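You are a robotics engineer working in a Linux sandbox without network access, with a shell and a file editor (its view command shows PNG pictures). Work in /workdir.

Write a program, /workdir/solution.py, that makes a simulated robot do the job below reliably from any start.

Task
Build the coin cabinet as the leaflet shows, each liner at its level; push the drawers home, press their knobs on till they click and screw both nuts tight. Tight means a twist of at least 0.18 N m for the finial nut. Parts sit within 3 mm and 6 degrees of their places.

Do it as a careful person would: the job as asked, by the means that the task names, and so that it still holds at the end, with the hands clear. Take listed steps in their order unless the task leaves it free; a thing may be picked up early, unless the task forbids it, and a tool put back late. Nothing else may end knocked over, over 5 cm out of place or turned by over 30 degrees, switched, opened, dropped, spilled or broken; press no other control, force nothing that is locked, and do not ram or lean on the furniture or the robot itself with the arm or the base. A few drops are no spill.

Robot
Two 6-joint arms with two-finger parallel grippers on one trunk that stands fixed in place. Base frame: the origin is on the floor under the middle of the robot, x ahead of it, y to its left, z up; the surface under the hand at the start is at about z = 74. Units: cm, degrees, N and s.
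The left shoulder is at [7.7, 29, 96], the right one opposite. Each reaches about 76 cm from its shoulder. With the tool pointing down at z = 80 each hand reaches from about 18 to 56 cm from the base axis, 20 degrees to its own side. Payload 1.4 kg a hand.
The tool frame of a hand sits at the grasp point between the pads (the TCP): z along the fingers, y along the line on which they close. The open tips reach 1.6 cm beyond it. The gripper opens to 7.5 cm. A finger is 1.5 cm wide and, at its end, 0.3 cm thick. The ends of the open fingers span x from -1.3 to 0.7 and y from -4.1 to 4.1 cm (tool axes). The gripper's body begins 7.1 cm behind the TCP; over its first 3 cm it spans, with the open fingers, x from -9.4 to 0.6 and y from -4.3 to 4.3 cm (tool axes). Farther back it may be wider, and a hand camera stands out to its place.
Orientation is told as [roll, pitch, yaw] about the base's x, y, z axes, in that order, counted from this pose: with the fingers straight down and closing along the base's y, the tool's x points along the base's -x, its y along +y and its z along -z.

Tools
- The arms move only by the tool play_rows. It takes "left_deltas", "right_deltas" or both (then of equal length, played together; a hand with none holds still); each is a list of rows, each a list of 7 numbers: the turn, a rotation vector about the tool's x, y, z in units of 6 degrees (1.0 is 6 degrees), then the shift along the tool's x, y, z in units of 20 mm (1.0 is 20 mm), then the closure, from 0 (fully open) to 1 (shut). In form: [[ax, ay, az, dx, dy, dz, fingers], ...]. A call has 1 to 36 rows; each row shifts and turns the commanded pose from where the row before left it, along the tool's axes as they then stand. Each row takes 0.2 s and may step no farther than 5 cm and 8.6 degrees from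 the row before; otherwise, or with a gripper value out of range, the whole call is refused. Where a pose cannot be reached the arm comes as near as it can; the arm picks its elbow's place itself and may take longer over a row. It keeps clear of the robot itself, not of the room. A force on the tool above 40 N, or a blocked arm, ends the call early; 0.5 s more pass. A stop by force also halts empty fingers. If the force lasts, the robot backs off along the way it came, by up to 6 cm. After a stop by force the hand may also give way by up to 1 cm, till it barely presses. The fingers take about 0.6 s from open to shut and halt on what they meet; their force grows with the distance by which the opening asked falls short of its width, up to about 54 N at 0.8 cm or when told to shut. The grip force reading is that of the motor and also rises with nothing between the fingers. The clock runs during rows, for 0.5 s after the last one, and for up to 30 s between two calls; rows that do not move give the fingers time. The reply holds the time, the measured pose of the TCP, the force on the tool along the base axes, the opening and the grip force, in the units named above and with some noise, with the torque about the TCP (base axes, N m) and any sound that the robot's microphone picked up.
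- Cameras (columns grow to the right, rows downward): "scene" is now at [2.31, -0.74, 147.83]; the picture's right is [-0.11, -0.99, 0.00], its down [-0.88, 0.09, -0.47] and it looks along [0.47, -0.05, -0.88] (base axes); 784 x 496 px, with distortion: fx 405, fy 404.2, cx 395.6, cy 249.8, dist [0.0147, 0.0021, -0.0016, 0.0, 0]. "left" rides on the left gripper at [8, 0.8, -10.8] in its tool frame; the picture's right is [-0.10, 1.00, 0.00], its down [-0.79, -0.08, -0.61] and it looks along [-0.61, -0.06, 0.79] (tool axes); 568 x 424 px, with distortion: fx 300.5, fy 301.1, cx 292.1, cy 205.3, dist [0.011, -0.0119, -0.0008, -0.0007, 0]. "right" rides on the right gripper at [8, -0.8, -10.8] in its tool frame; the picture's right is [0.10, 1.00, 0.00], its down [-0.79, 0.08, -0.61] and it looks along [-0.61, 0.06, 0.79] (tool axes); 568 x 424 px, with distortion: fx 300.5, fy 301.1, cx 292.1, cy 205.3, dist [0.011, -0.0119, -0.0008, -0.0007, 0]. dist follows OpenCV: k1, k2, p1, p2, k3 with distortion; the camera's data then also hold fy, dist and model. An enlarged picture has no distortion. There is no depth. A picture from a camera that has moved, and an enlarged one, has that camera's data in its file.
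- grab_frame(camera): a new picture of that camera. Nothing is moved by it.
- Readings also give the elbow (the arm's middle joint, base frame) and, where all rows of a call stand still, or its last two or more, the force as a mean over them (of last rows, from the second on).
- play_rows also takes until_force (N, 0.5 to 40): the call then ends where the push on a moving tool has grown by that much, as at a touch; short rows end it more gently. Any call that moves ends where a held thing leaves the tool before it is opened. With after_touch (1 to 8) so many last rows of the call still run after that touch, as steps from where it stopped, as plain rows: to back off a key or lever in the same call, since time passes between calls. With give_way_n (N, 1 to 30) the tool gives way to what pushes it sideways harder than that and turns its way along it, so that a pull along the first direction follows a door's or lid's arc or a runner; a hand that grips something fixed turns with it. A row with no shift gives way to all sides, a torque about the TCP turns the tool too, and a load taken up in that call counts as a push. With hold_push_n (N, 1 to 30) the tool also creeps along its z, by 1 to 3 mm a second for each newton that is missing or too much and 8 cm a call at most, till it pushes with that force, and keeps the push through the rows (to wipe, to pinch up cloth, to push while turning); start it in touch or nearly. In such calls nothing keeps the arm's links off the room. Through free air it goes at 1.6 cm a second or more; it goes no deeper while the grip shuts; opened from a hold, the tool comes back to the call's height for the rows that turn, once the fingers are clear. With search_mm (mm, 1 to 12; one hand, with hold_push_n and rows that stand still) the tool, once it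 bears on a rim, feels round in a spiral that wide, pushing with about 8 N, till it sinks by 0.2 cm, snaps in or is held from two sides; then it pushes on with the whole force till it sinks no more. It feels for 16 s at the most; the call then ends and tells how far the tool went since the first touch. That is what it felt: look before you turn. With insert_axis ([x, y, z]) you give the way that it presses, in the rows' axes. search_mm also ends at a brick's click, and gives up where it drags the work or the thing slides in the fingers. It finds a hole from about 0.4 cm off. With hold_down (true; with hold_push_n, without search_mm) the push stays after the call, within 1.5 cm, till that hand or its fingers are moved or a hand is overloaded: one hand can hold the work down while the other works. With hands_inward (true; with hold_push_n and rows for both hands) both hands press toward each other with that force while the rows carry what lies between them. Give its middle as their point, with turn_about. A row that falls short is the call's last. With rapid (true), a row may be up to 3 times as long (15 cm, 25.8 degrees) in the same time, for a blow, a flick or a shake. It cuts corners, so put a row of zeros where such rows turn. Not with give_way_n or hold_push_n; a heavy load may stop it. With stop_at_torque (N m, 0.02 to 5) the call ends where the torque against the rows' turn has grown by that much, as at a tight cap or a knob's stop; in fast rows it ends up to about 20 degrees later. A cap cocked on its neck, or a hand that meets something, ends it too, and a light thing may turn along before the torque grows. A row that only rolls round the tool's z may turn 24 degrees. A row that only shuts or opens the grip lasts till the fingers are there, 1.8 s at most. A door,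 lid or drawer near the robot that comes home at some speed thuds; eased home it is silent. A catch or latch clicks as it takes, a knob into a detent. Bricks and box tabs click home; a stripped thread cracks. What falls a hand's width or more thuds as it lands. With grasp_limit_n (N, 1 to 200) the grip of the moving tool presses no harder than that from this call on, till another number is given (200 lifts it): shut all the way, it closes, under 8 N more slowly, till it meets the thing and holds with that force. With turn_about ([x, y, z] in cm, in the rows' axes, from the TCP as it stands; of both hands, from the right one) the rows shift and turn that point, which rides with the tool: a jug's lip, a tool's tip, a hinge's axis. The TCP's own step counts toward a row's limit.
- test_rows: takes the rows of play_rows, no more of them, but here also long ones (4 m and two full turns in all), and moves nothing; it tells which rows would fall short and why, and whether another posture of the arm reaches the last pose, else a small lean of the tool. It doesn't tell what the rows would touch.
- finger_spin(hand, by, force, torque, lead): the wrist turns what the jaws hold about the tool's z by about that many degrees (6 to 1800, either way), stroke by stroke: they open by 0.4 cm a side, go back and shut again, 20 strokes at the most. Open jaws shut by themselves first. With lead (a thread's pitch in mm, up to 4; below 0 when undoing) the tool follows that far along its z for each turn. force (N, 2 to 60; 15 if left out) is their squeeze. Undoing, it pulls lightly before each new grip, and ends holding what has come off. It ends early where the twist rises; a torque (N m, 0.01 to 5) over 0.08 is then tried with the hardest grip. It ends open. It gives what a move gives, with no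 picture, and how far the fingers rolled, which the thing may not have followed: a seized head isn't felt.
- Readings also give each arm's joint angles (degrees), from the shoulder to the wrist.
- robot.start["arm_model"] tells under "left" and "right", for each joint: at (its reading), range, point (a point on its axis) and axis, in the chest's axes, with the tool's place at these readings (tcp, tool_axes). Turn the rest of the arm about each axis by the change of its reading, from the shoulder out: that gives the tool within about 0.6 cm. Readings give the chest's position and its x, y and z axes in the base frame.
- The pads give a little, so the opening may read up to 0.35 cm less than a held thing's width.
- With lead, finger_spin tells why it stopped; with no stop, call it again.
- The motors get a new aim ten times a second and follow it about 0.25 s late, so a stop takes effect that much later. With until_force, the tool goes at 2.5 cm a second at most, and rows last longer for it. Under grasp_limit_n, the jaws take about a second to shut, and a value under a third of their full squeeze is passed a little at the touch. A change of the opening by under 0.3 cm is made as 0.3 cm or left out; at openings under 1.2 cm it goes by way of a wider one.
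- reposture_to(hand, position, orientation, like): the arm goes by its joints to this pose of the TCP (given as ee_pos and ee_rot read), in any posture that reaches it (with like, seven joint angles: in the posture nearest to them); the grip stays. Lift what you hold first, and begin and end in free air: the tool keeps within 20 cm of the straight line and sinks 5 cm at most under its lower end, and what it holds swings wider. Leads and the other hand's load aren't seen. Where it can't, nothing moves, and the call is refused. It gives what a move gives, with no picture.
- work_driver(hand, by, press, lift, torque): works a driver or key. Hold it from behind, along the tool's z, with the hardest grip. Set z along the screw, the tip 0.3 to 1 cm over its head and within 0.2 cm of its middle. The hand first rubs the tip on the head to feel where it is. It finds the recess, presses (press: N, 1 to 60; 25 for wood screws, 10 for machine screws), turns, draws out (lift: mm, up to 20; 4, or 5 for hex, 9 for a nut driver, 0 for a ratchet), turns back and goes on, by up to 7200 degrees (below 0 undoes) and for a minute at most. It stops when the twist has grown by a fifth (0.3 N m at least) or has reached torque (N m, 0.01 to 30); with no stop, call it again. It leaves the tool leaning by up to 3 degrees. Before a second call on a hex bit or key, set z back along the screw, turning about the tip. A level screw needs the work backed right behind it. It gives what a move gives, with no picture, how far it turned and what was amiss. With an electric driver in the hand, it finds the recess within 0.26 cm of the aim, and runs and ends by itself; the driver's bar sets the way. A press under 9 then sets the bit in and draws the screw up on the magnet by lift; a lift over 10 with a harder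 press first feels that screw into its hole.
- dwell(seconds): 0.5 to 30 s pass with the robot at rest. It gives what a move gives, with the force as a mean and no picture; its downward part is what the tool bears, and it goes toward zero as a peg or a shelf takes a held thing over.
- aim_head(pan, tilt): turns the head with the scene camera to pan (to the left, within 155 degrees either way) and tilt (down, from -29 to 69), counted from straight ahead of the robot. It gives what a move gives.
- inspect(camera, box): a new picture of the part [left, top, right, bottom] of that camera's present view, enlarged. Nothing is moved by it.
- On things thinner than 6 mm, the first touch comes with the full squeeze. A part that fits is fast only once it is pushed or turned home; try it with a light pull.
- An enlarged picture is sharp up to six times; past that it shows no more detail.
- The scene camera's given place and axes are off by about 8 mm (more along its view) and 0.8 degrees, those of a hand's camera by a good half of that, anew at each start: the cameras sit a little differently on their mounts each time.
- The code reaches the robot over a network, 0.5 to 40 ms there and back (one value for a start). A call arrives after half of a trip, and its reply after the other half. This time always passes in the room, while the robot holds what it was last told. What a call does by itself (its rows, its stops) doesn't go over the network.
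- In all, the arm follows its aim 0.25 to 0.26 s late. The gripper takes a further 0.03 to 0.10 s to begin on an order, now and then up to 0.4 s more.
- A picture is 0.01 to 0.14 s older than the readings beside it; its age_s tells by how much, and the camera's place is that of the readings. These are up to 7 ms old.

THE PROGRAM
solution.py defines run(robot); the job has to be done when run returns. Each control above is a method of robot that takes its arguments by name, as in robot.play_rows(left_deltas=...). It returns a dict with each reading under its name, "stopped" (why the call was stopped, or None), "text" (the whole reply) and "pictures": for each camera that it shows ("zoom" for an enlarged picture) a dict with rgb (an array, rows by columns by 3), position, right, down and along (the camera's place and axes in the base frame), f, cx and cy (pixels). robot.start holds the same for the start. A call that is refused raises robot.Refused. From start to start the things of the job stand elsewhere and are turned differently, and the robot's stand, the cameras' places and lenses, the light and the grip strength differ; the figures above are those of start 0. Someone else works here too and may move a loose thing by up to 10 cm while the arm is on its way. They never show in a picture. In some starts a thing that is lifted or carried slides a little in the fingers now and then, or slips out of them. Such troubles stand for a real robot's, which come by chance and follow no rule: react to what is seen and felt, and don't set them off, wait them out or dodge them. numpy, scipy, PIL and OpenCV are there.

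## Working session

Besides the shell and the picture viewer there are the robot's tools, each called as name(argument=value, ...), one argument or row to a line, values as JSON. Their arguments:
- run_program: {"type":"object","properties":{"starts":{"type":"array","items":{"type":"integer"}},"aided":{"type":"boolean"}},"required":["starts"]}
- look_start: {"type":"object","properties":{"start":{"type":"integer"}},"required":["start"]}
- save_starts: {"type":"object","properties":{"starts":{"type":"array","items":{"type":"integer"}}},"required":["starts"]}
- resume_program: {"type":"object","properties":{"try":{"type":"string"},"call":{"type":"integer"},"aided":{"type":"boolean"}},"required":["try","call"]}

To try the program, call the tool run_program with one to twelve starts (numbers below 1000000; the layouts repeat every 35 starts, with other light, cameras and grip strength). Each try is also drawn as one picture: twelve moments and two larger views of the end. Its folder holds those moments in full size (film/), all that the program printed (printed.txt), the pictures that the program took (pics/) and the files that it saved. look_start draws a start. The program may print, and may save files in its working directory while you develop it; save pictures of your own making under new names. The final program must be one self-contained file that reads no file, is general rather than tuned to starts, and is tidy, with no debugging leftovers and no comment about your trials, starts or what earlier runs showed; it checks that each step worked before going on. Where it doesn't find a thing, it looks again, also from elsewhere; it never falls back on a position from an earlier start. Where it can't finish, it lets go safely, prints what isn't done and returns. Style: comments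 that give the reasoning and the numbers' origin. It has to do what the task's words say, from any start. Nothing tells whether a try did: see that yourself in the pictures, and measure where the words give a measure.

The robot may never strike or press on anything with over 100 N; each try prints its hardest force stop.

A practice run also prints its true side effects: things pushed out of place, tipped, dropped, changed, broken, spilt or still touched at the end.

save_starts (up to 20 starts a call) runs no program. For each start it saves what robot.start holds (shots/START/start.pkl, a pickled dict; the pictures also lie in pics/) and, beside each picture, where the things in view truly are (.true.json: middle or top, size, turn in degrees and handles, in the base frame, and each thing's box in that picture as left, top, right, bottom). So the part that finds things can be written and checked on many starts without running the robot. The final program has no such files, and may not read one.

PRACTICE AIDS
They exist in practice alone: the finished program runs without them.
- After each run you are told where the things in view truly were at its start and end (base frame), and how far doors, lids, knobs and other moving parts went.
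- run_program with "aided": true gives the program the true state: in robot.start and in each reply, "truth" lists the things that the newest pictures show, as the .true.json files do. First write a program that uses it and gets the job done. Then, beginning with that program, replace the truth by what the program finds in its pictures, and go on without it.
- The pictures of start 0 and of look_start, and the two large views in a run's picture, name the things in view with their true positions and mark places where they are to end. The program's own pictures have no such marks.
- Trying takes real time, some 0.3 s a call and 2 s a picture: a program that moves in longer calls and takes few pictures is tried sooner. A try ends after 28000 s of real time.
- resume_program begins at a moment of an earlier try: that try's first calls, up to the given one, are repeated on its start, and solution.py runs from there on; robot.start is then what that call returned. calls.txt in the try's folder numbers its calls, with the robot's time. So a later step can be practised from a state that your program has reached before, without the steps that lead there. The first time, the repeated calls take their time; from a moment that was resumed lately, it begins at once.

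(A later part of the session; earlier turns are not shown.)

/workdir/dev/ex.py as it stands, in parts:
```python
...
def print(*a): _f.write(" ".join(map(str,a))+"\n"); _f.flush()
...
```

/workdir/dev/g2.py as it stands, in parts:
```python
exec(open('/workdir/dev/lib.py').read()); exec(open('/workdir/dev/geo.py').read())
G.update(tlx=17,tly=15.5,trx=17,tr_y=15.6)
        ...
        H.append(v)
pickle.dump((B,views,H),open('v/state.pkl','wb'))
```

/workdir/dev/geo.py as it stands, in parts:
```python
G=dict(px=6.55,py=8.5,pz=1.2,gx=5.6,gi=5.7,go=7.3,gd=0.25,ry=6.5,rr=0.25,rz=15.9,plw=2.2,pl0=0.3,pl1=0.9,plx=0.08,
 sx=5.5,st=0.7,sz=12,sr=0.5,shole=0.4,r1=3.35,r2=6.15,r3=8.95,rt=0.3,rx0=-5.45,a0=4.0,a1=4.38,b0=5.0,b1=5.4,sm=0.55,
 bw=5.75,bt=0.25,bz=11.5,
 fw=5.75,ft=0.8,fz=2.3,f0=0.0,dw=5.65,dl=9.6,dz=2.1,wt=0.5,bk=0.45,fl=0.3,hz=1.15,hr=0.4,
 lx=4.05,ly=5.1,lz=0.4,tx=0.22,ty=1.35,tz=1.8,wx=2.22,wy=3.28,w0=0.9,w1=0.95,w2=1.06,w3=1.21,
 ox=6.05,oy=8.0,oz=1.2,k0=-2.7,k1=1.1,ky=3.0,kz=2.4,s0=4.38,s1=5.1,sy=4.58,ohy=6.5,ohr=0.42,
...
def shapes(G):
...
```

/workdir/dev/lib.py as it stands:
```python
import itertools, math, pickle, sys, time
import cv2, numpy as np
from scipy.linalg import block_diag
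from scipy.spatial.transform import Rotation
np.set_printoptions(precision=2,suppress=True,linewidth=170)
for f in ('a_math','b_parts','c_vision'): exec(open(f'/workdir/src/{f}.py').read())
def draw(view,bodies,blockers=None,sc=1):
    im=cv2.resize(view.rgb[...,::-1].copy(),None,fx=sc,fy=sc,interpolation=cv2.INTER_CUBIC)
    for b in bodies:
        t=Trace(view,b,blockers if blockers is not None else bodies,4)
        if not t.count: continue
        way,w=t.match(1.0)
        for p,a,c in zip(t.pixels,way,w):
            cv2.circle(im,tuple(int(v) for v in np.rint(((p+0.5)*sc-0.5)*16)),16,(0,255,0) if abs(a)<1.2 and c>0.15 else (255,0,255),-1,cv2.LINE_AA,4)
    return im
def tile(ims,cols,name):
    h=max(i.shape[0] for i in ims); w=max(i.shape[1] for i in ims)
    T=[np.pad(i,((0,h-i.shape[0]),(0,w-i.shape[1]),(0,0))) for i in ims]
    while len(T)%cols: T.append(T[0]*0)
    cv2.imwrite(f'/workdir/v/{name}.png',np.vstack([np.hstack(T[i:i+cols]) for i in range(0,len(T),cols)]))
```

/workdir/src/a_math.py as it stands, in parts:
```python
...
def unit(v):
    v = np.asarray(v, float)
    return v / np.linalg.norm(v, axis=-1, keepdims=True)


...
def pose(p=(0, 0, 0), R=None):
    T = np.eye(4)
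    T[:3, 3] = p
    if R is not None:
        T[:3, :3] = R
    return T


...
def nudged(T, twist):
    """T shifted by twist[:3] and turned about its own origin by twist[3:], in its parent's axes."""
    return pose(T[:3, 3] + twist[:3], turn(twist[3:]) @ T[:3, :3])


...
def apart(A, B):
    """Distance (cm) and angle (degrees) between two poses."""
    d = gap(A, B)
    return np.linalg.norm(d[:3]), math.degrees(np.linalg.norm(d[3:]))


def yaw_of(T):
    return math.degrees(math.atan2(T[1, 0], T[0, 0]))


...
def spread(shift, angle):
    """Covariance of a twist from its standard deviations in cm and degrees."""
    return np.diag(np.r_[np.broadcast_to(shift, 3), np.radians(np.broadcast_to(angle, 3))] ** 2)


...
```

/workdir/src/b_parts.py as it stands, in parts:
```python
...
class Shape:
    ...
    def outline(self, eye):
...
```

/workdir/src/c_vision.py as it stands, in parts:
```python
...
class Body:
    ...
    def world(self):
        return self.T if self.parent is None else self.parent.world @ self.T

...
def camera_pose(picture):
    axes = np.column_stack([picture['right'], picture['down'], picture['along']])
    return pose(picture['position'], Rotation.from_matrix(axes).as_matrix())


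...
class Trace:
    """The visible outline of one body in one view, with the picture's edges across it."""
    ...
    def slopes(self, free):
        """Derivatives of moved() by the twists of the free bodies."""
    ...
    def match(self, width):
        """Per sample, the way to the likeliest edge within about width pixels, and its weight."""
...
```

```bash
cd /workdir && cat > dev/g3.py <<'E'
exec(open('/workdir/dev/lib.py').read()); exec(open('/workdir/dev/geo.py').read())
import json
G.update(tlx=17,tly=15.5,trx=17,tr_y=15.6,dz=1.7,pz=1.4,px=6.6,ox=6.1)
B,views,H=pickle.load(open('v/state.pkl','rb'))
V=views[1:]+H
cams=[views[0].camera]+[v.camera for v in H]
fixed={'sz','bz','fz','f0','rz','nz','nx','ny','tz0','fw','bw','bt','sx','lx','ly','tz','kz','py','px','oy','ox','plx'}
keys=[k for k in G if k not in fixed]; G0=dict(G)
def setS(G):
    S=shapes(G)
    for b in B: b.shape=S[b.name]
    return S
from scipy.linalg import solve
start=[b.T.copy() for b in B]
for it,width in enumerate((4,3,2.5,2,1.5,1.2,1,1,1,0.8,0.8)):
    S=setS(G); eps=1e-4
    Sk=[shapes({**G,k:G[k]+eps}) for k in keys]; shapes(G)
    free=B+cams; nf=6*len(free); N=nf+len(keys)+2
    Hm=np.zeros((N,N)); pull=np.zeros(N); res=[]
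    for i,b in enumerate(B):
        inf=np.linalg.inv(b.cov); Hm[6*i:6*i+6,6*i:6*i+6]+=inf; pull[6*i:6*i+6]-=inf@gap(b.T,start[i])
    for i in range(len(B),len(free)): Hm[6*i:6*i+6,6*i:6*i+6]+=np.linalg.inv(spread(0.3,0.7))
    for j,k in enumerate(keys): Hm[nf+j,nf+j]+=1/0.3**2; pull[nf+j]-=(G[k]-G0[k])/0.3**2
    Hm[-2:,-2:]+=np.eye(2)*1e6
    for v in V:
        for b in B:
            t=Trace(v,b,B,10)
            if t.count<3: continue
            way,w=t.match(width); w=w*min(1,100/t.count)/0.16
            Jp=t.slopes([b,v.camera]); eye=at(inv(b.world),v.camera.world[:3,3]); base=b.shape.outline(eye)[0]
            cols=list(range(6*B.index(b),6*B.index(b)+6))+list(range(6*free.index(v.camera),6*free.index(v.camera)+6)); Js=[Jp]
            for j,s in enumerate(Sk):
                p=s[b.name].outline(eye)[0]
                if p.shape!=base.shape: continue
                d=(p-base)[t.index]/eps
                if np.abs(d).max()>1e-6: Js.append(((d@b.world[:3,:3].T)*Jp[:,:3]).sum(1)[:,None]); cols.append(nf+j)
            J=np.hstack(Js); Hm[np.ix_(cols,cols)]+=J.T@(J*w[:,None]); pull[cols]+=J.T@(way*w); res+=list(way[w>0.5])
    x=solve(Hm,pull)
    for i,b in enumerate(free): b.T=nudged(b.T,x[6*i:6*i+6])
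    for j,k in enumerate(keys): G[k]+=x[nf+j]
    print(it,len(res),np.std(res),np.median(np.abs(res)),flush=True)
sd=np.sqrt(np.diag(np.linalg.inv(Hm)))
print({k:(round(float(G[k]),3),round(float(sd[nf+j]),3)) for j,k in enumerate(keys)})
json.dump(G,open('dev/G.json','w')); setS(G)
for b in B: print(b.name,b.T[:3,3],round(yaw_of(b.T),2))
pickle.dump([(v.e['cam'],v.e['read'],camera_pose(v.e['pic']),v.camera.T,np.linalg.inv(Hm)[6*free.index(v.camera):,6*free.index(v.camera):][:6,:6]) for v in H],open('v/camfit.pkl','wb'))
tile([draw(views[i],B) for i in (1,4,6,2)],2,'a')
tile([draw(H[i],B) for i in range(0,len(H),6)],3,'b')
E
time python dev/g3.py
```

```text
0 128767 1.5280078860840596 0.725751519203186
1 127144 1.164661295613967 0.5963085740804672
2 127629 1.0247042955295453 0.4896181523799896
3 126816 0.9127908599872143 0.4214489161968231
4 123846 0.7831145988262855 0.37248580157756805
5 119827 0.6684342514276055 0.32555416226387024
6 115972 0.5804531722055041 0.2881844937801361
7 115987 0.5628095956824867 0.27370917797088623
8 116877 0.5622690163095138 0.2690652310848236
9 113247 0.487239349043885 0.25141486525535583
10 113755 0.46376105036138876 0.23598124086856842
{'pz': (1.644, 0.002), 'gx': (5.591, 0.004), 'gi': (5.769, 0.002), 'go': (7.338, 0.002), 'gd': (0.25, 0.3), 'ry': (6.513, 0.002), 'rr': (0.241, 0.001), 'plw': (2.228, 0.007), 'pl0': (0.221, 0.007), 'pl1': (1.42, 0.006), 'st': (0.67, 0.001), 'sr': (0.566, 0.002), 'shole': (0.343, 0.006), 'r1': (3.319, 0.003), 'r2': (6.138, 0.003), 'r3': (8.961, 0.002), 'rt': (0.297, 0.002), 'rx0': (-5.431, 0.007), 'a0': (4.129, 0.002), 'a1': (4.514, 0.002), 'b0': (5.131, 0.002), 'b1': (5.496, 0.002), 'sm': (0.532, 0.006), 'ft': (0.789, 0.001), 'dw': (5.738, 0.001), 'dl': (9.577, 0.002), 'dz': (1.185, 0.002), 'wt': (0.508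, 0.001), 'bk': (0.469, 0.001), 'fl': (0.339, 0.003), 'hz': (1.319, 0.007), 'hr': (0.328, 0.005), 'lz': (0.549, 0.001), 'tx': (0.216, 0.001), 'ty': (1.353, 0.003), 'wx': (2.203, 0.001), 'wy': (3.304, 0.001), 'w0': (0.954, 0.001), 'w1': (1.016, 0.001), 'w2': (1.116, 0.001), 'w3': (1.277, 0.001), 'oz': (1.154, 0.002), 'k0': (-2.76, 0.002), 'k1': (1.105, 0.005), 'ky': (2.957, 0.002), 's0': (4.482, 0.004), 's1': (5.086, 0.004), 'sy': (4.542, 0.009), 'ohy': (6.514, 0.004), 'ohr': (0.346, 0.003), 'n0': (1.687, 0.003), 'n1': (3.608, 0.003), 'nw': (3.656, 0.004), 'tlx': (17.261, 0.003), 'tly': (15.535, 0.002), 'trx': (17.028, 0.002), 'tr_y': (15.702, 0.002), 'tm': (0.473, 0.001)}
plinth [51.15 -2.71 74.03] -2.32
left side [53.2  36.02 74.8 ] -90.72
right side [52.95 17.93 74.8 ] 89.14
back [58.22 26.86 74.79] -1.08
drawer [27.04 34.88 74.81] -0.77
drawer [26.84 19.79 74.81] -0.74
drawer [39.49 34.71 74.8 ] -0.81
drawer [39.28 19.64 74.8 ] -0.82
green [ 42.1  -19.74  74.8 ] 0.05
blue [ 42.1  -32.76  74.8 ] 0.03
orange [ 31.27 -32.77  74.81] 0.02
red [ 28.57 -13.64  74.8 ] -26.37
top [ 54.32 -22.31  75.59] 0.04
board [ 58.68 -39.04  74.79] 0.2
trayL [42.97 27.11 73.98] -0.76
trayR [ 43.24 -29.82  74.01] -0.02
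real	1m3.297s
user	1m4.876s
sys	0m0.600s
```

View /workdir/v/a.png

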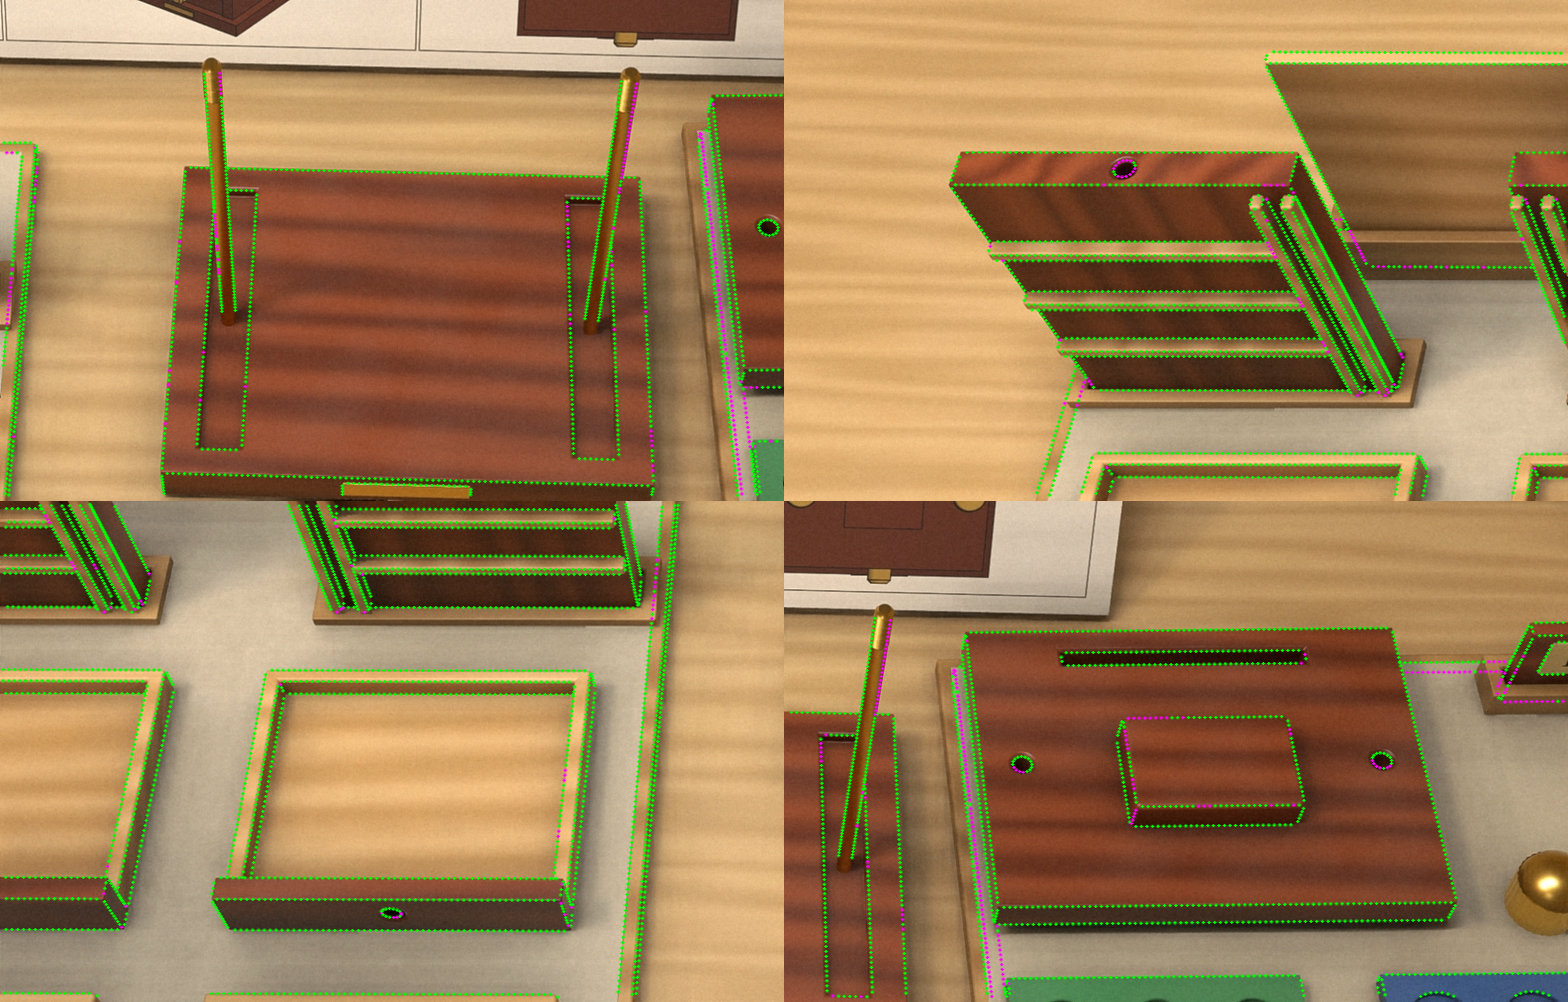

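View /workdir/v/b.png

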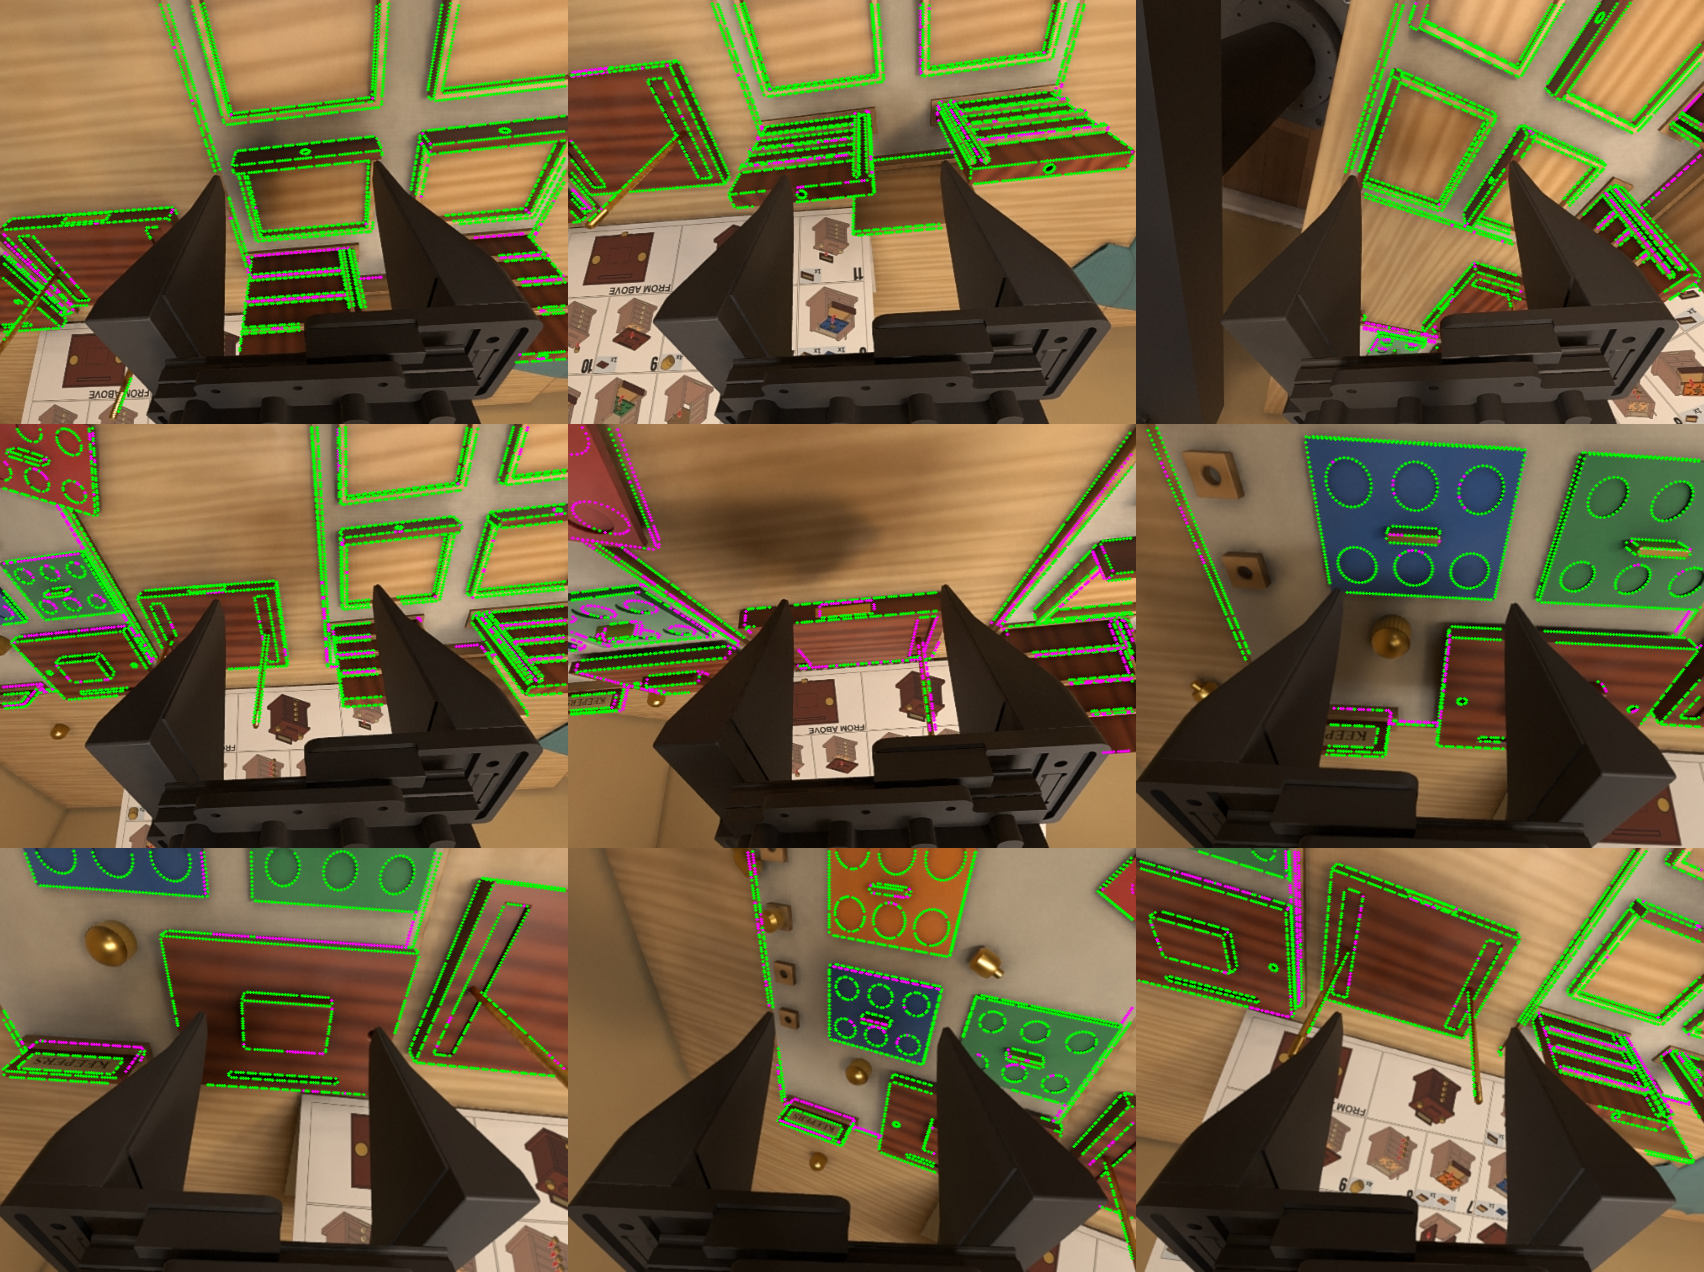

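```bash
cd /workdir && cat > dev/k1.py <<'E'
exec(open('/workdir/dev/lib.py').read())
from scipy.optimize import least_squares
st,L=pickle.load(open('runs/006_start0/log.pkl','rb'))
D=pickle.load(open('v/camfit.pkl','rb'))
IDX=[0,1,3,4,5,6]
def chain(h,q):
    m=st['arm_model'][h]; T=pose(st['chest position'],np.array(st['chest axes']).T); out=[]
    for k,i in enumerate(IDX):
        a=unit(m['axis'][i]); p=np.array(m['point'][i]); out.append((at(T,p),T[:3,:3]@a))
        R=rot(a,q[k]-m['at'][i]); T=T@pose(p-R@p,R)
    Rt=Rotation.from_matrix(np.array(m['tool_axes']).T).as_matrix()
    return T@pose(m['tcp'],Rt),out
def tool(r,h): return pose(r[h+'_ee_pos'],Rotation.from_euler('xyz',r[h+'_ee_rot'],degrees=True).as_matrix()@np.diag([-1.,1,-1]))
def grav(h,q):
    T,J=chain(h,q); P=[p for p,a in J]
    masses=[((P[1]+P[2])/2,1.2,1),((P[2]+P[3])/2,1.0,2),(P[3],0.4,3),(P[4],0.4,4),(at(T,[-3.5,0,-10]),0.8,5)]
    return np.array([sum(np.cross(c-p,[0,0,-9.81*m])@a/100 for c,m,l in masses if l>=k) for k,(p,a) in enumerate(J)])
if __name__=='__main__':
  for h in ('left','right'):
    E=[d for d in D if d[0]==h]
    Q=np.array([np.array(d[1][h+'_joint angles'])[IDX] for d in E])
    print(h,'fk vs read',np.abs([gap(chain(h,q)[0],tool(d[1],h)) for q,d in zip(Q,E)]).max(0)*[1,1,1,57,57,57])
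    M=[inv(tool(d[1],h))@d[2] for d in E]; print('mount spread',np.std([gap(m,M[0]) for m in M],0)*[1,1,1,57,57,57], M[0])
    Gq=np.array([grav(h,q) for q in Q]); dirn=np.sign(np.diff(Q,axis=0,prepend=Q[:1]))
    def pred(x,i,model):
        dq=x[6:12].copy()
        if model>=1: dq=dq+x[12:18]*Gq[i]
        if model>=2: dq=dq+x[18:24]*dirn[i]
        if model>=3: dq=dq+x[24:30]*np.tanh(Gq[i]/0.03)
        T=chain(h,Q[i]+dq)[0]@inv(chain(h,Q[i])[0])@tool(E[i][1],h)
        return T@nudged(M[0],x[:6])
    for model in (0,1,2,3):
        f=lambda x: np.r_[np.concatenate([gap(E[i][3],pred(x,i,model))*[10,10,10,57*4,57*4,57*4] for i in range(len(E))]),x[:3]/.5,x[3:6]*57/.5,x[6:]/2]
        r=least_squares(f,np.zeros(30),loss='soft_l1'); R=np.array([gap(E[i][3],pred(r.x,i,model))*[1,1,1,57.3,57.3,57.3] for i in range(len(E))])
        print(model,'rms',np.sqrt((R**2).mean(0)),'med',np.median(np.abs(R),0),'\n  mount',r.x[:6]*[1,1,1,57,57,57],'off',r.x[6:12],'flex',r.x[12:18],'dir',r.x[18:24],'sgn',r.x[24:])
    for i in range(len(E)): print(Q[i],R[i],Gq[i])
E
python dev/k1.py
```

```text
left fk vs read [0.05 0.06 0.06 0.14 0.09 0.12]
mount spread [0.02 0.04 0.02 0.04 0.03 0.03] [[ -0.1   -0.79  -0.61   7.88]
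 [  1.    -0.08  -0.06   0.81]
 [  0.    -0.61   0.79 -10.76]
 [  0.     0.     0.     1.  ]]
0 rms [0.13 0.18 0.13 0.3  0.25 0.13] med [0.06 0.1  0.05 0.24 0.14 0.09] 
  mount [ 0.57 -0.16 -0.57  0.04 -0.16  0.13] off [ 0.17 -0.02  0.4  -1.33  0.04 -1.88] flex [0. 0. 0. 0. 0. 0.] dir [0. 0. 0. 0. 0. 0.] sgn [0. 0. 0. 0. 0. 0.]
1 rms [0.11 0.18 0.1  0.26 0.2  0.13] med [0.07 0.11 0.04 0.16 0.14 0.09] 
  mount [ 0.5  -0.16 -0.41  0.2  -0.13  0.13] off [ 0.21 -0.88  0.91 -1.14  0.19 -1.83] flex [ 0.    0.07 -0.11  0.86  0.59  0.18] dir [0. 0. 0. 0. 0. 0.] sgn [0. 0. 0. 0. 0. 0.]
2 rms [0.11 0.19 0.1  0.26 0.18 0.12] med [0.07 0.12 0.04 0.17 0.13 0.1 ] 
  mount [ 0.5  -0.16 -0.36  0.23 -0.13  0.13] off [ 0.23 -0.98  0.92 -1.02  0.2  -1.82] flex [-0.    0.07 -0.12  0.74  0.36  0.24] dir [-0.03  0.01  0.   -0.08 -0.07 -0.01] sgn [0. 0. 0. 0. 0. 0.]
3 rms [0.11 0.19 0.1  0.26 0.19 0.12] med [0.07 0.12 0.04 0.15 0.15 0.09] 
  mount [ 0.48 -0.15 -0.35  0.24 -0.16  0.13] off [ 0.24 -0.5   0.51 -0.97  0.2  -1.8 ] flex [ 0.    0.07 -0.14  0.74  0.99  0.01] dir [-0.02  0.01 -0.   -0.08 -0.07 -0.02] sgn [ 0.   -0.5   0.51  0.   -0.09  0.15]
[ 17.9  24.  103.   52.9  90.5  18.2] [ 0.02  0.12  0.02  0.03 -0.01  0.02] [0.   8.24 4.87 0.09 0.02 0.  ]
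[ 19.1  26.4 112.3  41.1  90.5  19. ] [ 0.22 -0.12  0.01  0.7   0.25  0.37] [0.   8.04 4.35 0.09 0.02 0.  ]
[ -8.2  22.2 116.3  41.6  90.    2.1] [-0.07  0.27 -0.02 -0.36 -0.14  0.13] [0.   7.48 4.35 0.08 0.   0.  ]
[ 4.6 26.5 90.1 63.1 89.9  4.7] [-0.01  0.1   0.05 -0.19  0.01 -0.13] [ 0.    8.86  5.16  0.09  0.01 -0.  ]
[  5.3  12.5 119.1  28.6  91.4   5. ] [ 0.03  0.13  0.07 -0.02 -0.05  0.12] [ 0.    6.94  5.15  0.55 -0.01 -0.  ]
[ 4.4 37.9 60.9 81.3 90.4  4.5] [-0.11  0.04  0.05 -0.09 -0.16 -0.16] [ 0.   10.35  5.26  0.08  0.    0.  ]
[ 8.3 50.5 41.  88.4 90.2  8.2] [-0.07  0.07  0.05 -0.04 -0.23 -0.1 ] [ 0.   11.56  5.17  0.09  0.01  0.  ]
[ 7.6 51.2 40.6 87.5 90.1  1.3] [-0.05  0.05  0.05 -0.16 -0.39 -0.03] [ 0.   11.64  5.18  0.1   0.    0.  ]
[  8.3  52.6  38.8  87.6  90.  -11.4] [-0.1   0.09  0.11 -0.04 -0.16  0.14] [ 0.   11.77  5.19  0.11 -0.01  0.  ]
[ 7.2 52.5 38.7 87.8 89.9  0. ] [-0.07  0.02  0.03 -0.12 -0.06 -0.11] [ 0.   11.75  5.18  0.11  0.   -0.  ]
[ 1.7 20.9 93.4 65.9 89.9 61.6] [-0.18  0.33 -0.   -0.33 -0.16 -0.16] [0.   8.18 5.23 0.12 0.06 0.  ]
[  1.3  -2.3 125.2  57.2  89.9  81.1] [-0.26  0.31 -0.01 -0.27 -0.15 -0.05] [0.   4.72 5.05 0.14 0.07 0.  ]
[ 18.4   3.9 118.8  57.2  89.9 -41.4] [-0.08 -0.21 -0.01  0.22  0.1   0.09] [ 0.    5.58  5.02  0.1  -0.05 -0.  ]
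[ 20.6  11.8 112.2  63.  108.6  21.7] [ 0.03  0.04  0.03 -0.1   0.25  0.09] [ 0.    6.49  4.8  -0.08 -0.14  0.02]
[ -1.5   6.2 118.6  55.6  70.2  -1.5] [-0.    0.14  0.   -0.19 -0.05  0.05] [ 0.    5.82  4.92  0.07  0.18 -0.02]
[  8.5  19.8 104.1  70.5  87.4   8. ] [-0.07  0.09 -0.07 -0.15 -0.12  0.08] [ 0.    7.42  4.62 -0.26  0.03 -0.  ]
[-12.2  -5.  127.3  57.6  90.1 -11.8] [ 0.04  0.2  -0.03 -0.33  0.22 -0.08] [ 0.    4.29  5.02  0.09 -0.01  0.  ]
[ 23.1   0.6 127.4  51.9  89.8  23.1] [-0.02 -0.08  0.04 -0.12  0.18 -0.04] [ 0.    4.92  4.83  0.09  0.03 -0.  ]
[30.9 26.3 78.3 75.1 89.8 30.8] [ 0.03 -0.07 -0.01  0.15  0.08  0.14] [ 0.    8.97  5.3   0.1   0.04 -0.  ]
[40.5 57.2 27.3 87.4 96.3 40.2] [ 0.   -0.11 -0.    0.15 -0.11 -0.03] [ 0.   12.17  5.2   0.3  -0.01 -0.  ]
[40.6 57.3 27.1 87.4 96.3 40.2] [ 0.02 -0.13 -0.01  0.09 -0.08 -0.04] [ 0.   12.17  5.2   0.3  -0.01 -0.  ]
[40.4 58.1 25.8 88.1 96.2 38.6] [-0.02 -0.18 -0.04  0.1   0.08 -0.17] [ 0.   12.22  5.18  0.29 -0.01 -0.  ]
[40.5 57.  27.9 87.8 96.  38.6] [ 0.04 -0.18 -0.12  0.14 -0.16 -0.04] [ 0.   12.14  5.19  0.28 -0.01  0.  ]
[43.5 45.1 72.9 54.8 96.4 43. ] [ 0.08 -0.07 -0.22  0.3  -0.08  0.06] [ 0.   11.18  5.31  0.28 -0.01 -0.  ]
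[ 49.6  32.6 106.8  20.2 111.9  45.5] [-0.24 -0.33  0.3   0.13  0.39  0.11] [ 0.    9.27  4.8   0.58 -0.14 -0.  ]
[46.9 38.  67.5 74.1 89.7 17.3] [-0.15 -0.35 -0.13  0.5  -0.24  0.09] [ 0.   10.39  5.29  0.1   0.02 -0.  ]
[53.2 59.  33.  87.4 89.6 22.9] [-0.14 -0.38 -0.26  0.51 -0.33  0.03] [ 0.   12.29  5.19  0.1   0.03 -0.  ]
right fk vs read [0.06 0.05 0.04 0.09 0.12 0.12]
mount spread [0.02 0.03 0.02 0.04 0.04 0.03] [[  0.1   -0.79  -0.61   8.05]
 [  1.     0.08   0.06  -0.79]
 [ -0.    -0.61   0.79 -10.88]
 [  0.     0.     0.     1.  ]]
0 rms [0.17 0.11 0.1  0.37 0.3  0.15] med [0.05 0.07 0.06 0.28 0.18 0.08] 
  mount [-0.55  0.14  0.75  0.23 -0.02  0.08] off [ 0.15  0.28  0.28 -0.26  0.99  2.21] flex [0. 0. 0. 0. 0. 0.] dir [0. 0. 0. 0. 0. 0.] sgn [0. 0. 0. 0. 0. 0.]
1 rms [0.16 0.09 0.09 0.32 0.23 0.15] med [0.05 0.07 0.05 0.25 0.11 0.08] 
  mount [-0.54  0.16  0.77  0.13 -0.    0.08] off [ 0.15  0.08  0.47 -0.4   1.09  2.21] flex [ 0.    0.02 -0.04  1.57 -0.23  0.03] dir [0. 0. 0. 0. 0. 0.] sgn [0. 0. 0. 0. 0. 0.]
2 rms [0.16 0.09 0.09 0.33 0.2  0.11] med [0.05 0.07 0.05 0.26 0.09 0.07] 
  mount [-0.55  0.14  0.79  0.14 -0.01  0.08] off [ 0.18  0.02  0.57 -0.35  1.08  2.24] flex [-0.    0.02 -0.07  1.44 -0.41  0.19] dir [-0.04 -0.1  -0.1  -0.1  -0.06 -0.08] sgn [0. 0. 0. 0. 0. 0.]
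3 rms [0.16 0.09 0.08 0.33 0.2  0.11] med [0.04 0.07 0.04 0.21 0.08 0.08] 
  mount [-0.56  0.14  0.81  0.13 -0.07  0.08] off [ 0.18  0.01  0.3  -0.21  1.08  2.25] flex [-0.    0.02 -0.08  1.68  0.49  0.01] dir [-0.04 -0.09 -0.1  -0.1  -0.08 -0.08] sgn [ 0.    0.01  0.3  -0.11 -0.15  0.16]
[ -5.3  16.9 112.6  50.3  90.1  -5.6] [-0.    0.04  0.01  0.27 -0.07  0.09] [ 0.    7.18  4.77  0.09 -0.01  0.  ]
[ -5.4  24.5 118.   37.3  90.   -5.6] [ 0.07  0.06 -0.03  0.31 -0.04  0.11] [ 0.    7.58  4.14  0.09 -0.01  0.  ]
[13.1 43.  82.6 54.1 89.7 13. ] [ 0.02  0.   -0.02  0.08 -0.27  0.12] [ 0.   10.57  4.92  0.09  0.02 -0.  ]
[-2.5 41.1 86.6 52.5 90.  -2.1] [ 0.04 -0.06  0.02 -0.08 -0.02 -0.12] [ 0.   10.28  4.83  0.08 -0.   -0.  ]
[-21.   31.6 105.   43.6  90.3 -20.5] [ 0.06 -0.   -0.06  0.32 -0.14 -0.07] [ 0.    8.79  4.45  0.08 -0.03  0.  ]
[-15.6  45.1  73.9  60.7  90.2 -15.7] [ 0.07 -0.05  0.    0.59 -0.17 -0.01] [ 0.   10.98  5.11  0.09 -0.02  0.  ]
[-10.8  73.6  21.7  84.1  90.1 -10.9] [0.09 0.1  0.11 0.31 0.11 0.03] [ 0.   13.19  5.24  0.1  -0.01  0.  ]
[-6.4 42.1 81.5 36.8 88.1 -6.1] [ 0.28  0.09  0.06  0.24 -0.38  0.  ] [ 0.   10.99  5.44  0.55  0.01  0.  ]
[ 4.4 70.2 19.3 84.3 90.1  4.1] [-0.05  0.24  0.03 -0.15 -0.31  0.01] [ 0.   13.07  5.27  0.23  0.   -0.  ]
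[ 9.5 56.6 49.1 75.1 90.3  9.6] [-0.03  0.08  0.04 -0.18  0.06  0.05] [ 0.   12.18  5.26  0.07  0.01  0.  ]
[ 14.2  60.8  31.8  87.7  90.2 -45.3] [ 0.06 -0.11  0.07 -0.15  0.18 -0.14] [ 0.   12.43  5.2   0.1  -0.05 -0.  ]
[ 18.2  32.1  77.9  70.8  90.1 -71.3] [ 0.05 -0.07  0.1  -0.34  0.01 -0.06] [ 0.    9.68  5.28  0.11 -0.07 -0.  ]
[-4.6 33.1 80.3 67.2 90.4 55.4] [ 0.01 -0.01 -0.04  0.15 -0.09  0.01] [0.   9.75 5.22 0.1  0.05 0.  ]
[ -7.7   7.7 115.7  57.2  90.4  82.1] [ 0.5  -0.17  0.13  0.65  0.62 -0.18] [0.   6.13 5.03 0.13 0.07 0.  ]
[ -8.8  18.4 104.1  60.7  70.7  -8.7] [-0.02 -0.07 -0.01  0.06  0.01 -0.11] [ 0.    7.54  4.93  0.01  0.16 -0.02]
[ 10.4  19.  103.3  61.9 109.6  10.9] [-0.03 -0.02 -0.04  0.21 -0.22  0.03] [ 0.    7.61  4.91 -0.02 -0.16  0.02]
[ 0.7 29.5 90.  75.4 90.4  1.5] [-0.11 -0.04  0.05  0.11 -0.03  0.01] [ 0.    8.8   4.73 -0.28 -0.    0.  ]
[ 21.6   7.7 120.1  53.   89.7  21.8] [-0.08 -0.08 -0.06  0.02 -0.02  0.01] [0.   5.92 4.82 0.07 0.03 0.  ]
[ 32.1   6.2 121.7  52.9  89.9 -37.1] [-0.02 -0.13 -0.06 -0.59 -0.29 -0.09] [ 0.    5.72  4.82  0.08 -0.04 -0.  ]
[39.8 37.  69.6 73.8 89.9  9.9] [-0.02 -0.02 -0.04 -0.64  0.01 -0.07] [ 0.   10.25  5.27  0.08  0.01 -0.  ]
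[37.2 46.8 46.9 78.7 95.8 36.6] [-0.01  0.1  -0.01 -0.06 -0.05  0.14] [ 0.   11.44  5.4   0.28 -0.01  0.  ]
[35.8 56.1 29.7 87.4 94.1 22.8] [-0.01  0.12 -0.03 -0.22  0.01  0.2 ] [ 0.   12.07  5.2   0.25 -0.01  0.  ]
[37.2 47.8 44.7 88.  90.1 36.7] [-0.03 -0.08 -0.06 -0.48 -0.02 -0.09] [ 0.   11.32  5.18  0.09  0.04  0.  ]
[39.7 39.8 82.7 50.4 95.9 38.7] [ 0.13 -0.13 -0.1  -0.15  0.   -0.09] [ 0.   10.5   5.19  0.27 -0.01  0.  ]
[ 49.4  33.1 106.6  20.1 111.6  45. ] [-0.52 -0.08  0.25 -0.14  0.2   0.33] [ 0.    9.3   4.78  0.57 -0.14  0.  ]
[50.  66.5 23.3 86.1 93.3 33.1] [ 0.04 -0.   -0.19 -0.49 -0.15 -0.05] [ 0.   12.84  5.24  0.19  0.01  0.  ]
```

```bash
cd /workdir && cat > dev/t1.py <<'E'
exec(open('/workdir/dev/lib.py').read())
st,L=pickle.load(open('runs/005_start0/log.pkl','rb'))
for i,e in enumerate(L): print(i,e['cam'],e['tag'],e['read']['left_ee_pos'],e['read']['left_ee_rot'],e['read']['right_ee_pos'],e['read']['right_ee_rot'],e['read']['left_opening'],e['read']['right_opening'])
tile([cv2.resize(e['pic']['rgb'][...,::-1],(426,318)) for e in L],4,'a')
E
python dev/t1.py
```

```text
0 right grip side [36.06, 10.06, 98.04] [-0.2, 0.0, 0.4] [33.76, -21.43, 102.99] [-0.4, -44.9, 69.1] 7.5 7.5
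1 scene  [36.06, 10.06, 98.04] [-0.2, 0.0, 0.4] [33.76, -21.43, 102.99] [-0.4, -44.9, 69.1] 7.5 7.5
2 left open [36.06, 10.06, 98.04] [-0.2, 0.0, 0.4] [33.76, -21.43, 102.99] [-0.4, -44.9, 69.1] 7.5 7.5
3 right  [35.99, 9.97, 98.07] [0.0, -0.1, -44.7] [33.76, -21.42, 102.99] [-0.4, -44.9, 69.1] 7.5 7.5
4 right  [36.03, 9.97, 98.05] [-0.1, 0.0, -89.9] [33.76, -21.42, 102.99] [-0.4, -44.9, 69.1] 7.5 7.5
5 right  [36.02, 9.93, 98.09] [0.0, -0.1, -89.9] [33.76, -21.42, 102.99] [-0.4, -44.9, 69.1] 0.0 7.5
6 left shut [36.02, 9.93, 98.09] [0.0, -0.1, -89.9] [33.76, -21.42, 102.99] [-0.4, -44.9, 69.1] 0.0 7.5
7 left half [36.03, 9.94, 98.09] [0.0, -0.1, -89.9] [33.76, -21.42, 102.99] [-0.4, -44.9, 69.1] 3.81 7.5
8 left  [36.03, 9.94, 98.09] [0.0, -0.1, -89.9] [33.76, -21.42, 102.99] [-0.4, -44.9, 69.1] 3.81 7.5
9 left  [36.03, 9.94, 98.09] [0.0, -0.1, -89.9] [33.76, -21.42, 102.99] [-0.4, -44.9, 69.1] 3.81 7.5
10 right  [35.91, 10.0, 97.97] [0.1, 0.2, -0.5] [33.76, -21.41, 102.99] [-0.4, -44.9, 69.1] 0.0 7.5
11 right  [36.0, 10.02, 97.96] [0.2, 0.0, 59.5] [33.76, -21.41, 102.99] [-0.4, -44.9, 69.1] 7.5 7.5
```

View /workdir/v/a.png

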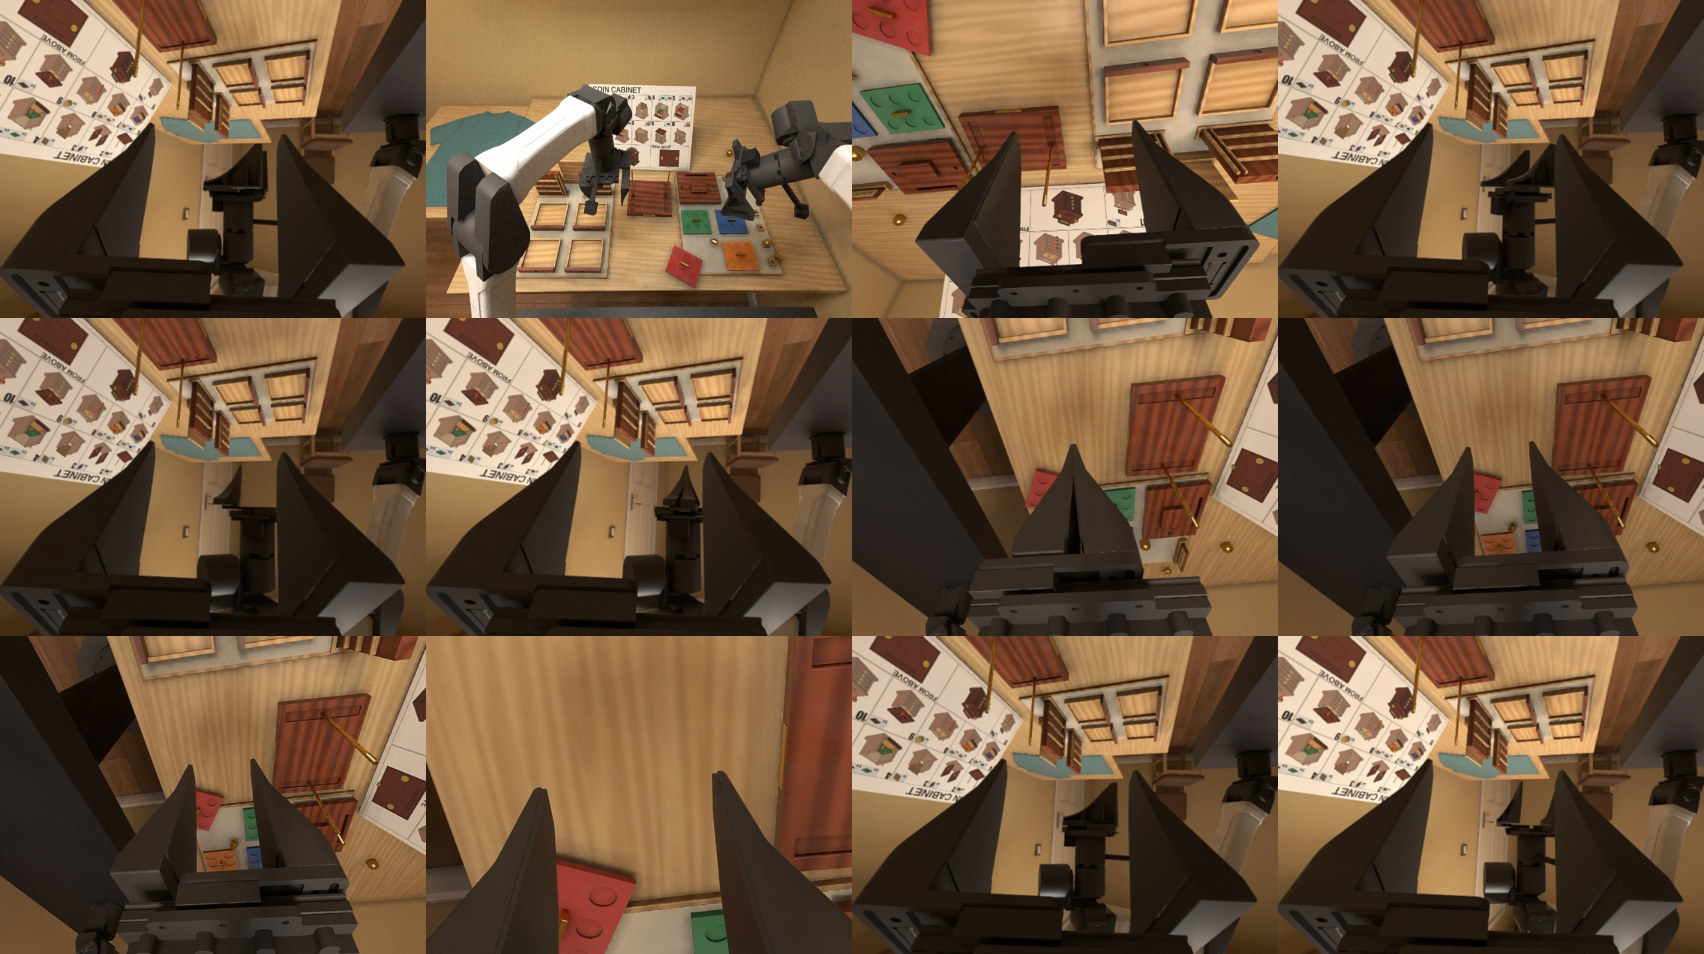

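```bash
cd /workdir && cat > src/d_kin.py <<'E'
# ---------------------------------------------------------------------------
# The arm's geometry, reduced from robot.start["arm_model"]. Joint vectors here are
# (azimuth, shoulder, elbow, wrist pitch, wrist yaw, roll) in degrees, the last two
# counted from a straight wrist with the camera under it. All functions take many at once.
# ---------------------------------------------------------------------------
SHOULDER_OUT, UPPER_ARM, FOREARM, FOREARM_BEND, WRIST_LINK = 2.0, 26.4, 25.22, 13.76, 7.4
TCP_FROM_WRIST = np.array([4.4, 0.0, 16.64])
JOINT_LOW = np.array([-100, -88, 2, -88, -88, -118.0])
JOINT_HIGH = np.array([100, 118, 175, 88, 88, 118.0])


def skeleton(q, base):
    """Shoulder, elbow, forearm's end and wrist centre as (..., 4, 3), and the tool's pose."""
    azimuth, shoulder, elbow, pitch, yaw, roll = np.moveaxis(np.radians(q), -1, 0)[..., None]
    out = np.cos(azimuth) * EX + np.sin(azimuth) * EY
    across = np.cos(azimuth) * EY - np.sin(azimuth) * EX

    def leaning(angle):
        return np.sin(angle) * out + np.cos(angle) * EZ

    link = leaning(shoulder + elbow + pitch)
    steps = [base + SHOULDER_OUT * out, UPPER_ARM * leaning(shoulder),
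             FOREARM * leaning(shoulder + elbow - math.radians(FOREARM_BEND)), WRIST_LINK * link]
    joints = np.cumsum(np.stack(steps, -2), -2)
    under = leaning(shoulder + elbow + pitch + np.pi / 2)
    z = np.cos(yaw) * link + np.sin(yaw) * across
    side = np.cos(yaw) * across - np.sin(yaw) * link
    T = np.zeros(np.shape(q)[:-1] + (4, 4))
    T[..., :3, 0] = np.cos(roll) * under + np.sin(roll) * side
    T[..., :3, 1] = np.cos(roll) * side - np.sin(roll) * under
    T[..., :3, 2] = z
    T[..., :3, 3] = joints[..., 3, :] + T[..., :3, :3] @ TCP_FROM_WRIST
    T[..., 3, 3] = 1
    return joints, T


def posture(T, base):
    """Joint angles for tool poses, and how many degrees they keep from the limits (< 0: beyond)."""
    x, z = T[..., :3, 0], T[..., :3, 2]
    wrist = T[..., :3, 3] - T[..., :3, :3] @ TCP_FROM_WRIST - base
    azimuth = np.arctan2(wrist[..., 1], wrist[..., 0])
    c, s = np.cos(azimuth), np.sin(azimuth)
    yaw = np.arcsin(np.clip(c * z[..., 1] - s * z[..., 0], -1, 1))
    lean = np.arctan2(c * z[..., 0] + s * z[..., 1], z[..., 2]) % (2 * np.pi)
    x_out, x_across = c * x[..., 0] + s * x[..., 1], c * x[..., 1] - s * x[..., 0]
    x_link = np.sin(lean) * x_out + np.cos(lean) * x[..., 2]
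    roll = np.arctan2(np.cos(yaw) * x_across - np.sin(yaw) * x_link, np.cos(lean) * x_out - np.sin(lean) * x[..., 2])
    r = np.hypot(wrist[..., 0], wrist[..., 1]) - SHOULDER_OUT - WRIST_LINK * np.sin(lean)
    h = wrist[..., 2] - WRIST_LINK * np.cos(lean)
    cos_bend = (r * r + h * h - UPPER_ARM ** 2 - FOREARM ** 2) / (2 * UPPER_ARM * FOREARM)
    bend = np.arccos(np.clip(cos_bend, -1, 1))
    shoulder = np.arctan2(r, h) - np.arctan2(FOREARM * np.sin(bend), UPPER_ARM + FOREARM * np.cos(bend))
    elbow = bend + math.radians(FOREARM_BEND)
    q = np.degrees(np.stack([azimuth, shoulder, elbow, lean - shoulder - elbow, yaw, roll], -1))
    slack = np.minimum(q - JOINT_LOW, JOINT_HIGH - q).min(-1)
    # Near full stretch a centimetre of reach counts like 5 degrees of a joint.
    return q, np.minimum(slack, 5 * (UPPER_ARM + FOREARM - np.hypot(r, h)))


def line(A, B, step=1.0, angle=5.0):
    """Poses from A (left out) straight to B, no farther apart than step (cm) and angle."""
    distance, turned = apart(A, B)
    n = max(1, math.ceil(distance / step), math.ceil(turned / angle))
    d = gap(B, A)
    return [nudged(A, d * i / n) for i in range(1, n + 1)]
E
sed -i "s/('a_math','b_parts','c_vision')/('a_math','b_parts','c_vision','d_kin')/" dev/lib.py
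cat > dev/t1.py <<'E'
exec(open('/workdir/dev/lib.py').read())
st,L=pickle.load(open('runs/006_start0/log.pkl','rb'))
def tool(r,h): return pose(r[h+'_ee_pos'],Rotation.from_euler('xyz',r[h+'_ee_rot'],degrees=True).as_matrix()@np.diag([-1.,1,-1]))
for e in L[13::5]:
    h=e['cam']; base=np.array([6,30 if h=='left' else -30,96.]); T=tool(e['read'],h)
    q,s=posture(T,base); print(h,q,s,e['read'][h+'_joint angles'],np.abs(skeleton(q,base)[1]-T).max())
for i in range(35):
    s=pickle.load(open(f'shots/{i}/start.pkl','rb')); print(s['chest position'],s['chest axes'][0],s['pictures']['scene']['position'],s['pictures']['scene']['f'],s['pictures']['left']['f'],s['left_ee_pos'],s['right_ee_pos'],s['head pan, tilt']) if i<12 else 0
E
python dev/t1.py
```

```text
Traceback (most recent call last):
  File "/workdir/dev/t1.py", line 5, in <module>
    h=e['cam']; base=np.array([6,30 if h=='left' else -30,96.]); T=tool(e['read'],h)
                                                                   ~~~~^^^^^^^^^^^^^
  File "/workdir/dev/t1.py", line 3, in tool
    def tool(r,h): return pose(r[h+'_ee_pos'],Rotation.from_euler('xyz',r[h+'_ee_rot'],degrees=True).as_matrix()@np.diag([-1.,1,-1]))
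                               ~^^^^^^^^^^^^^
KeyError: 'scene_ee_pos'
```

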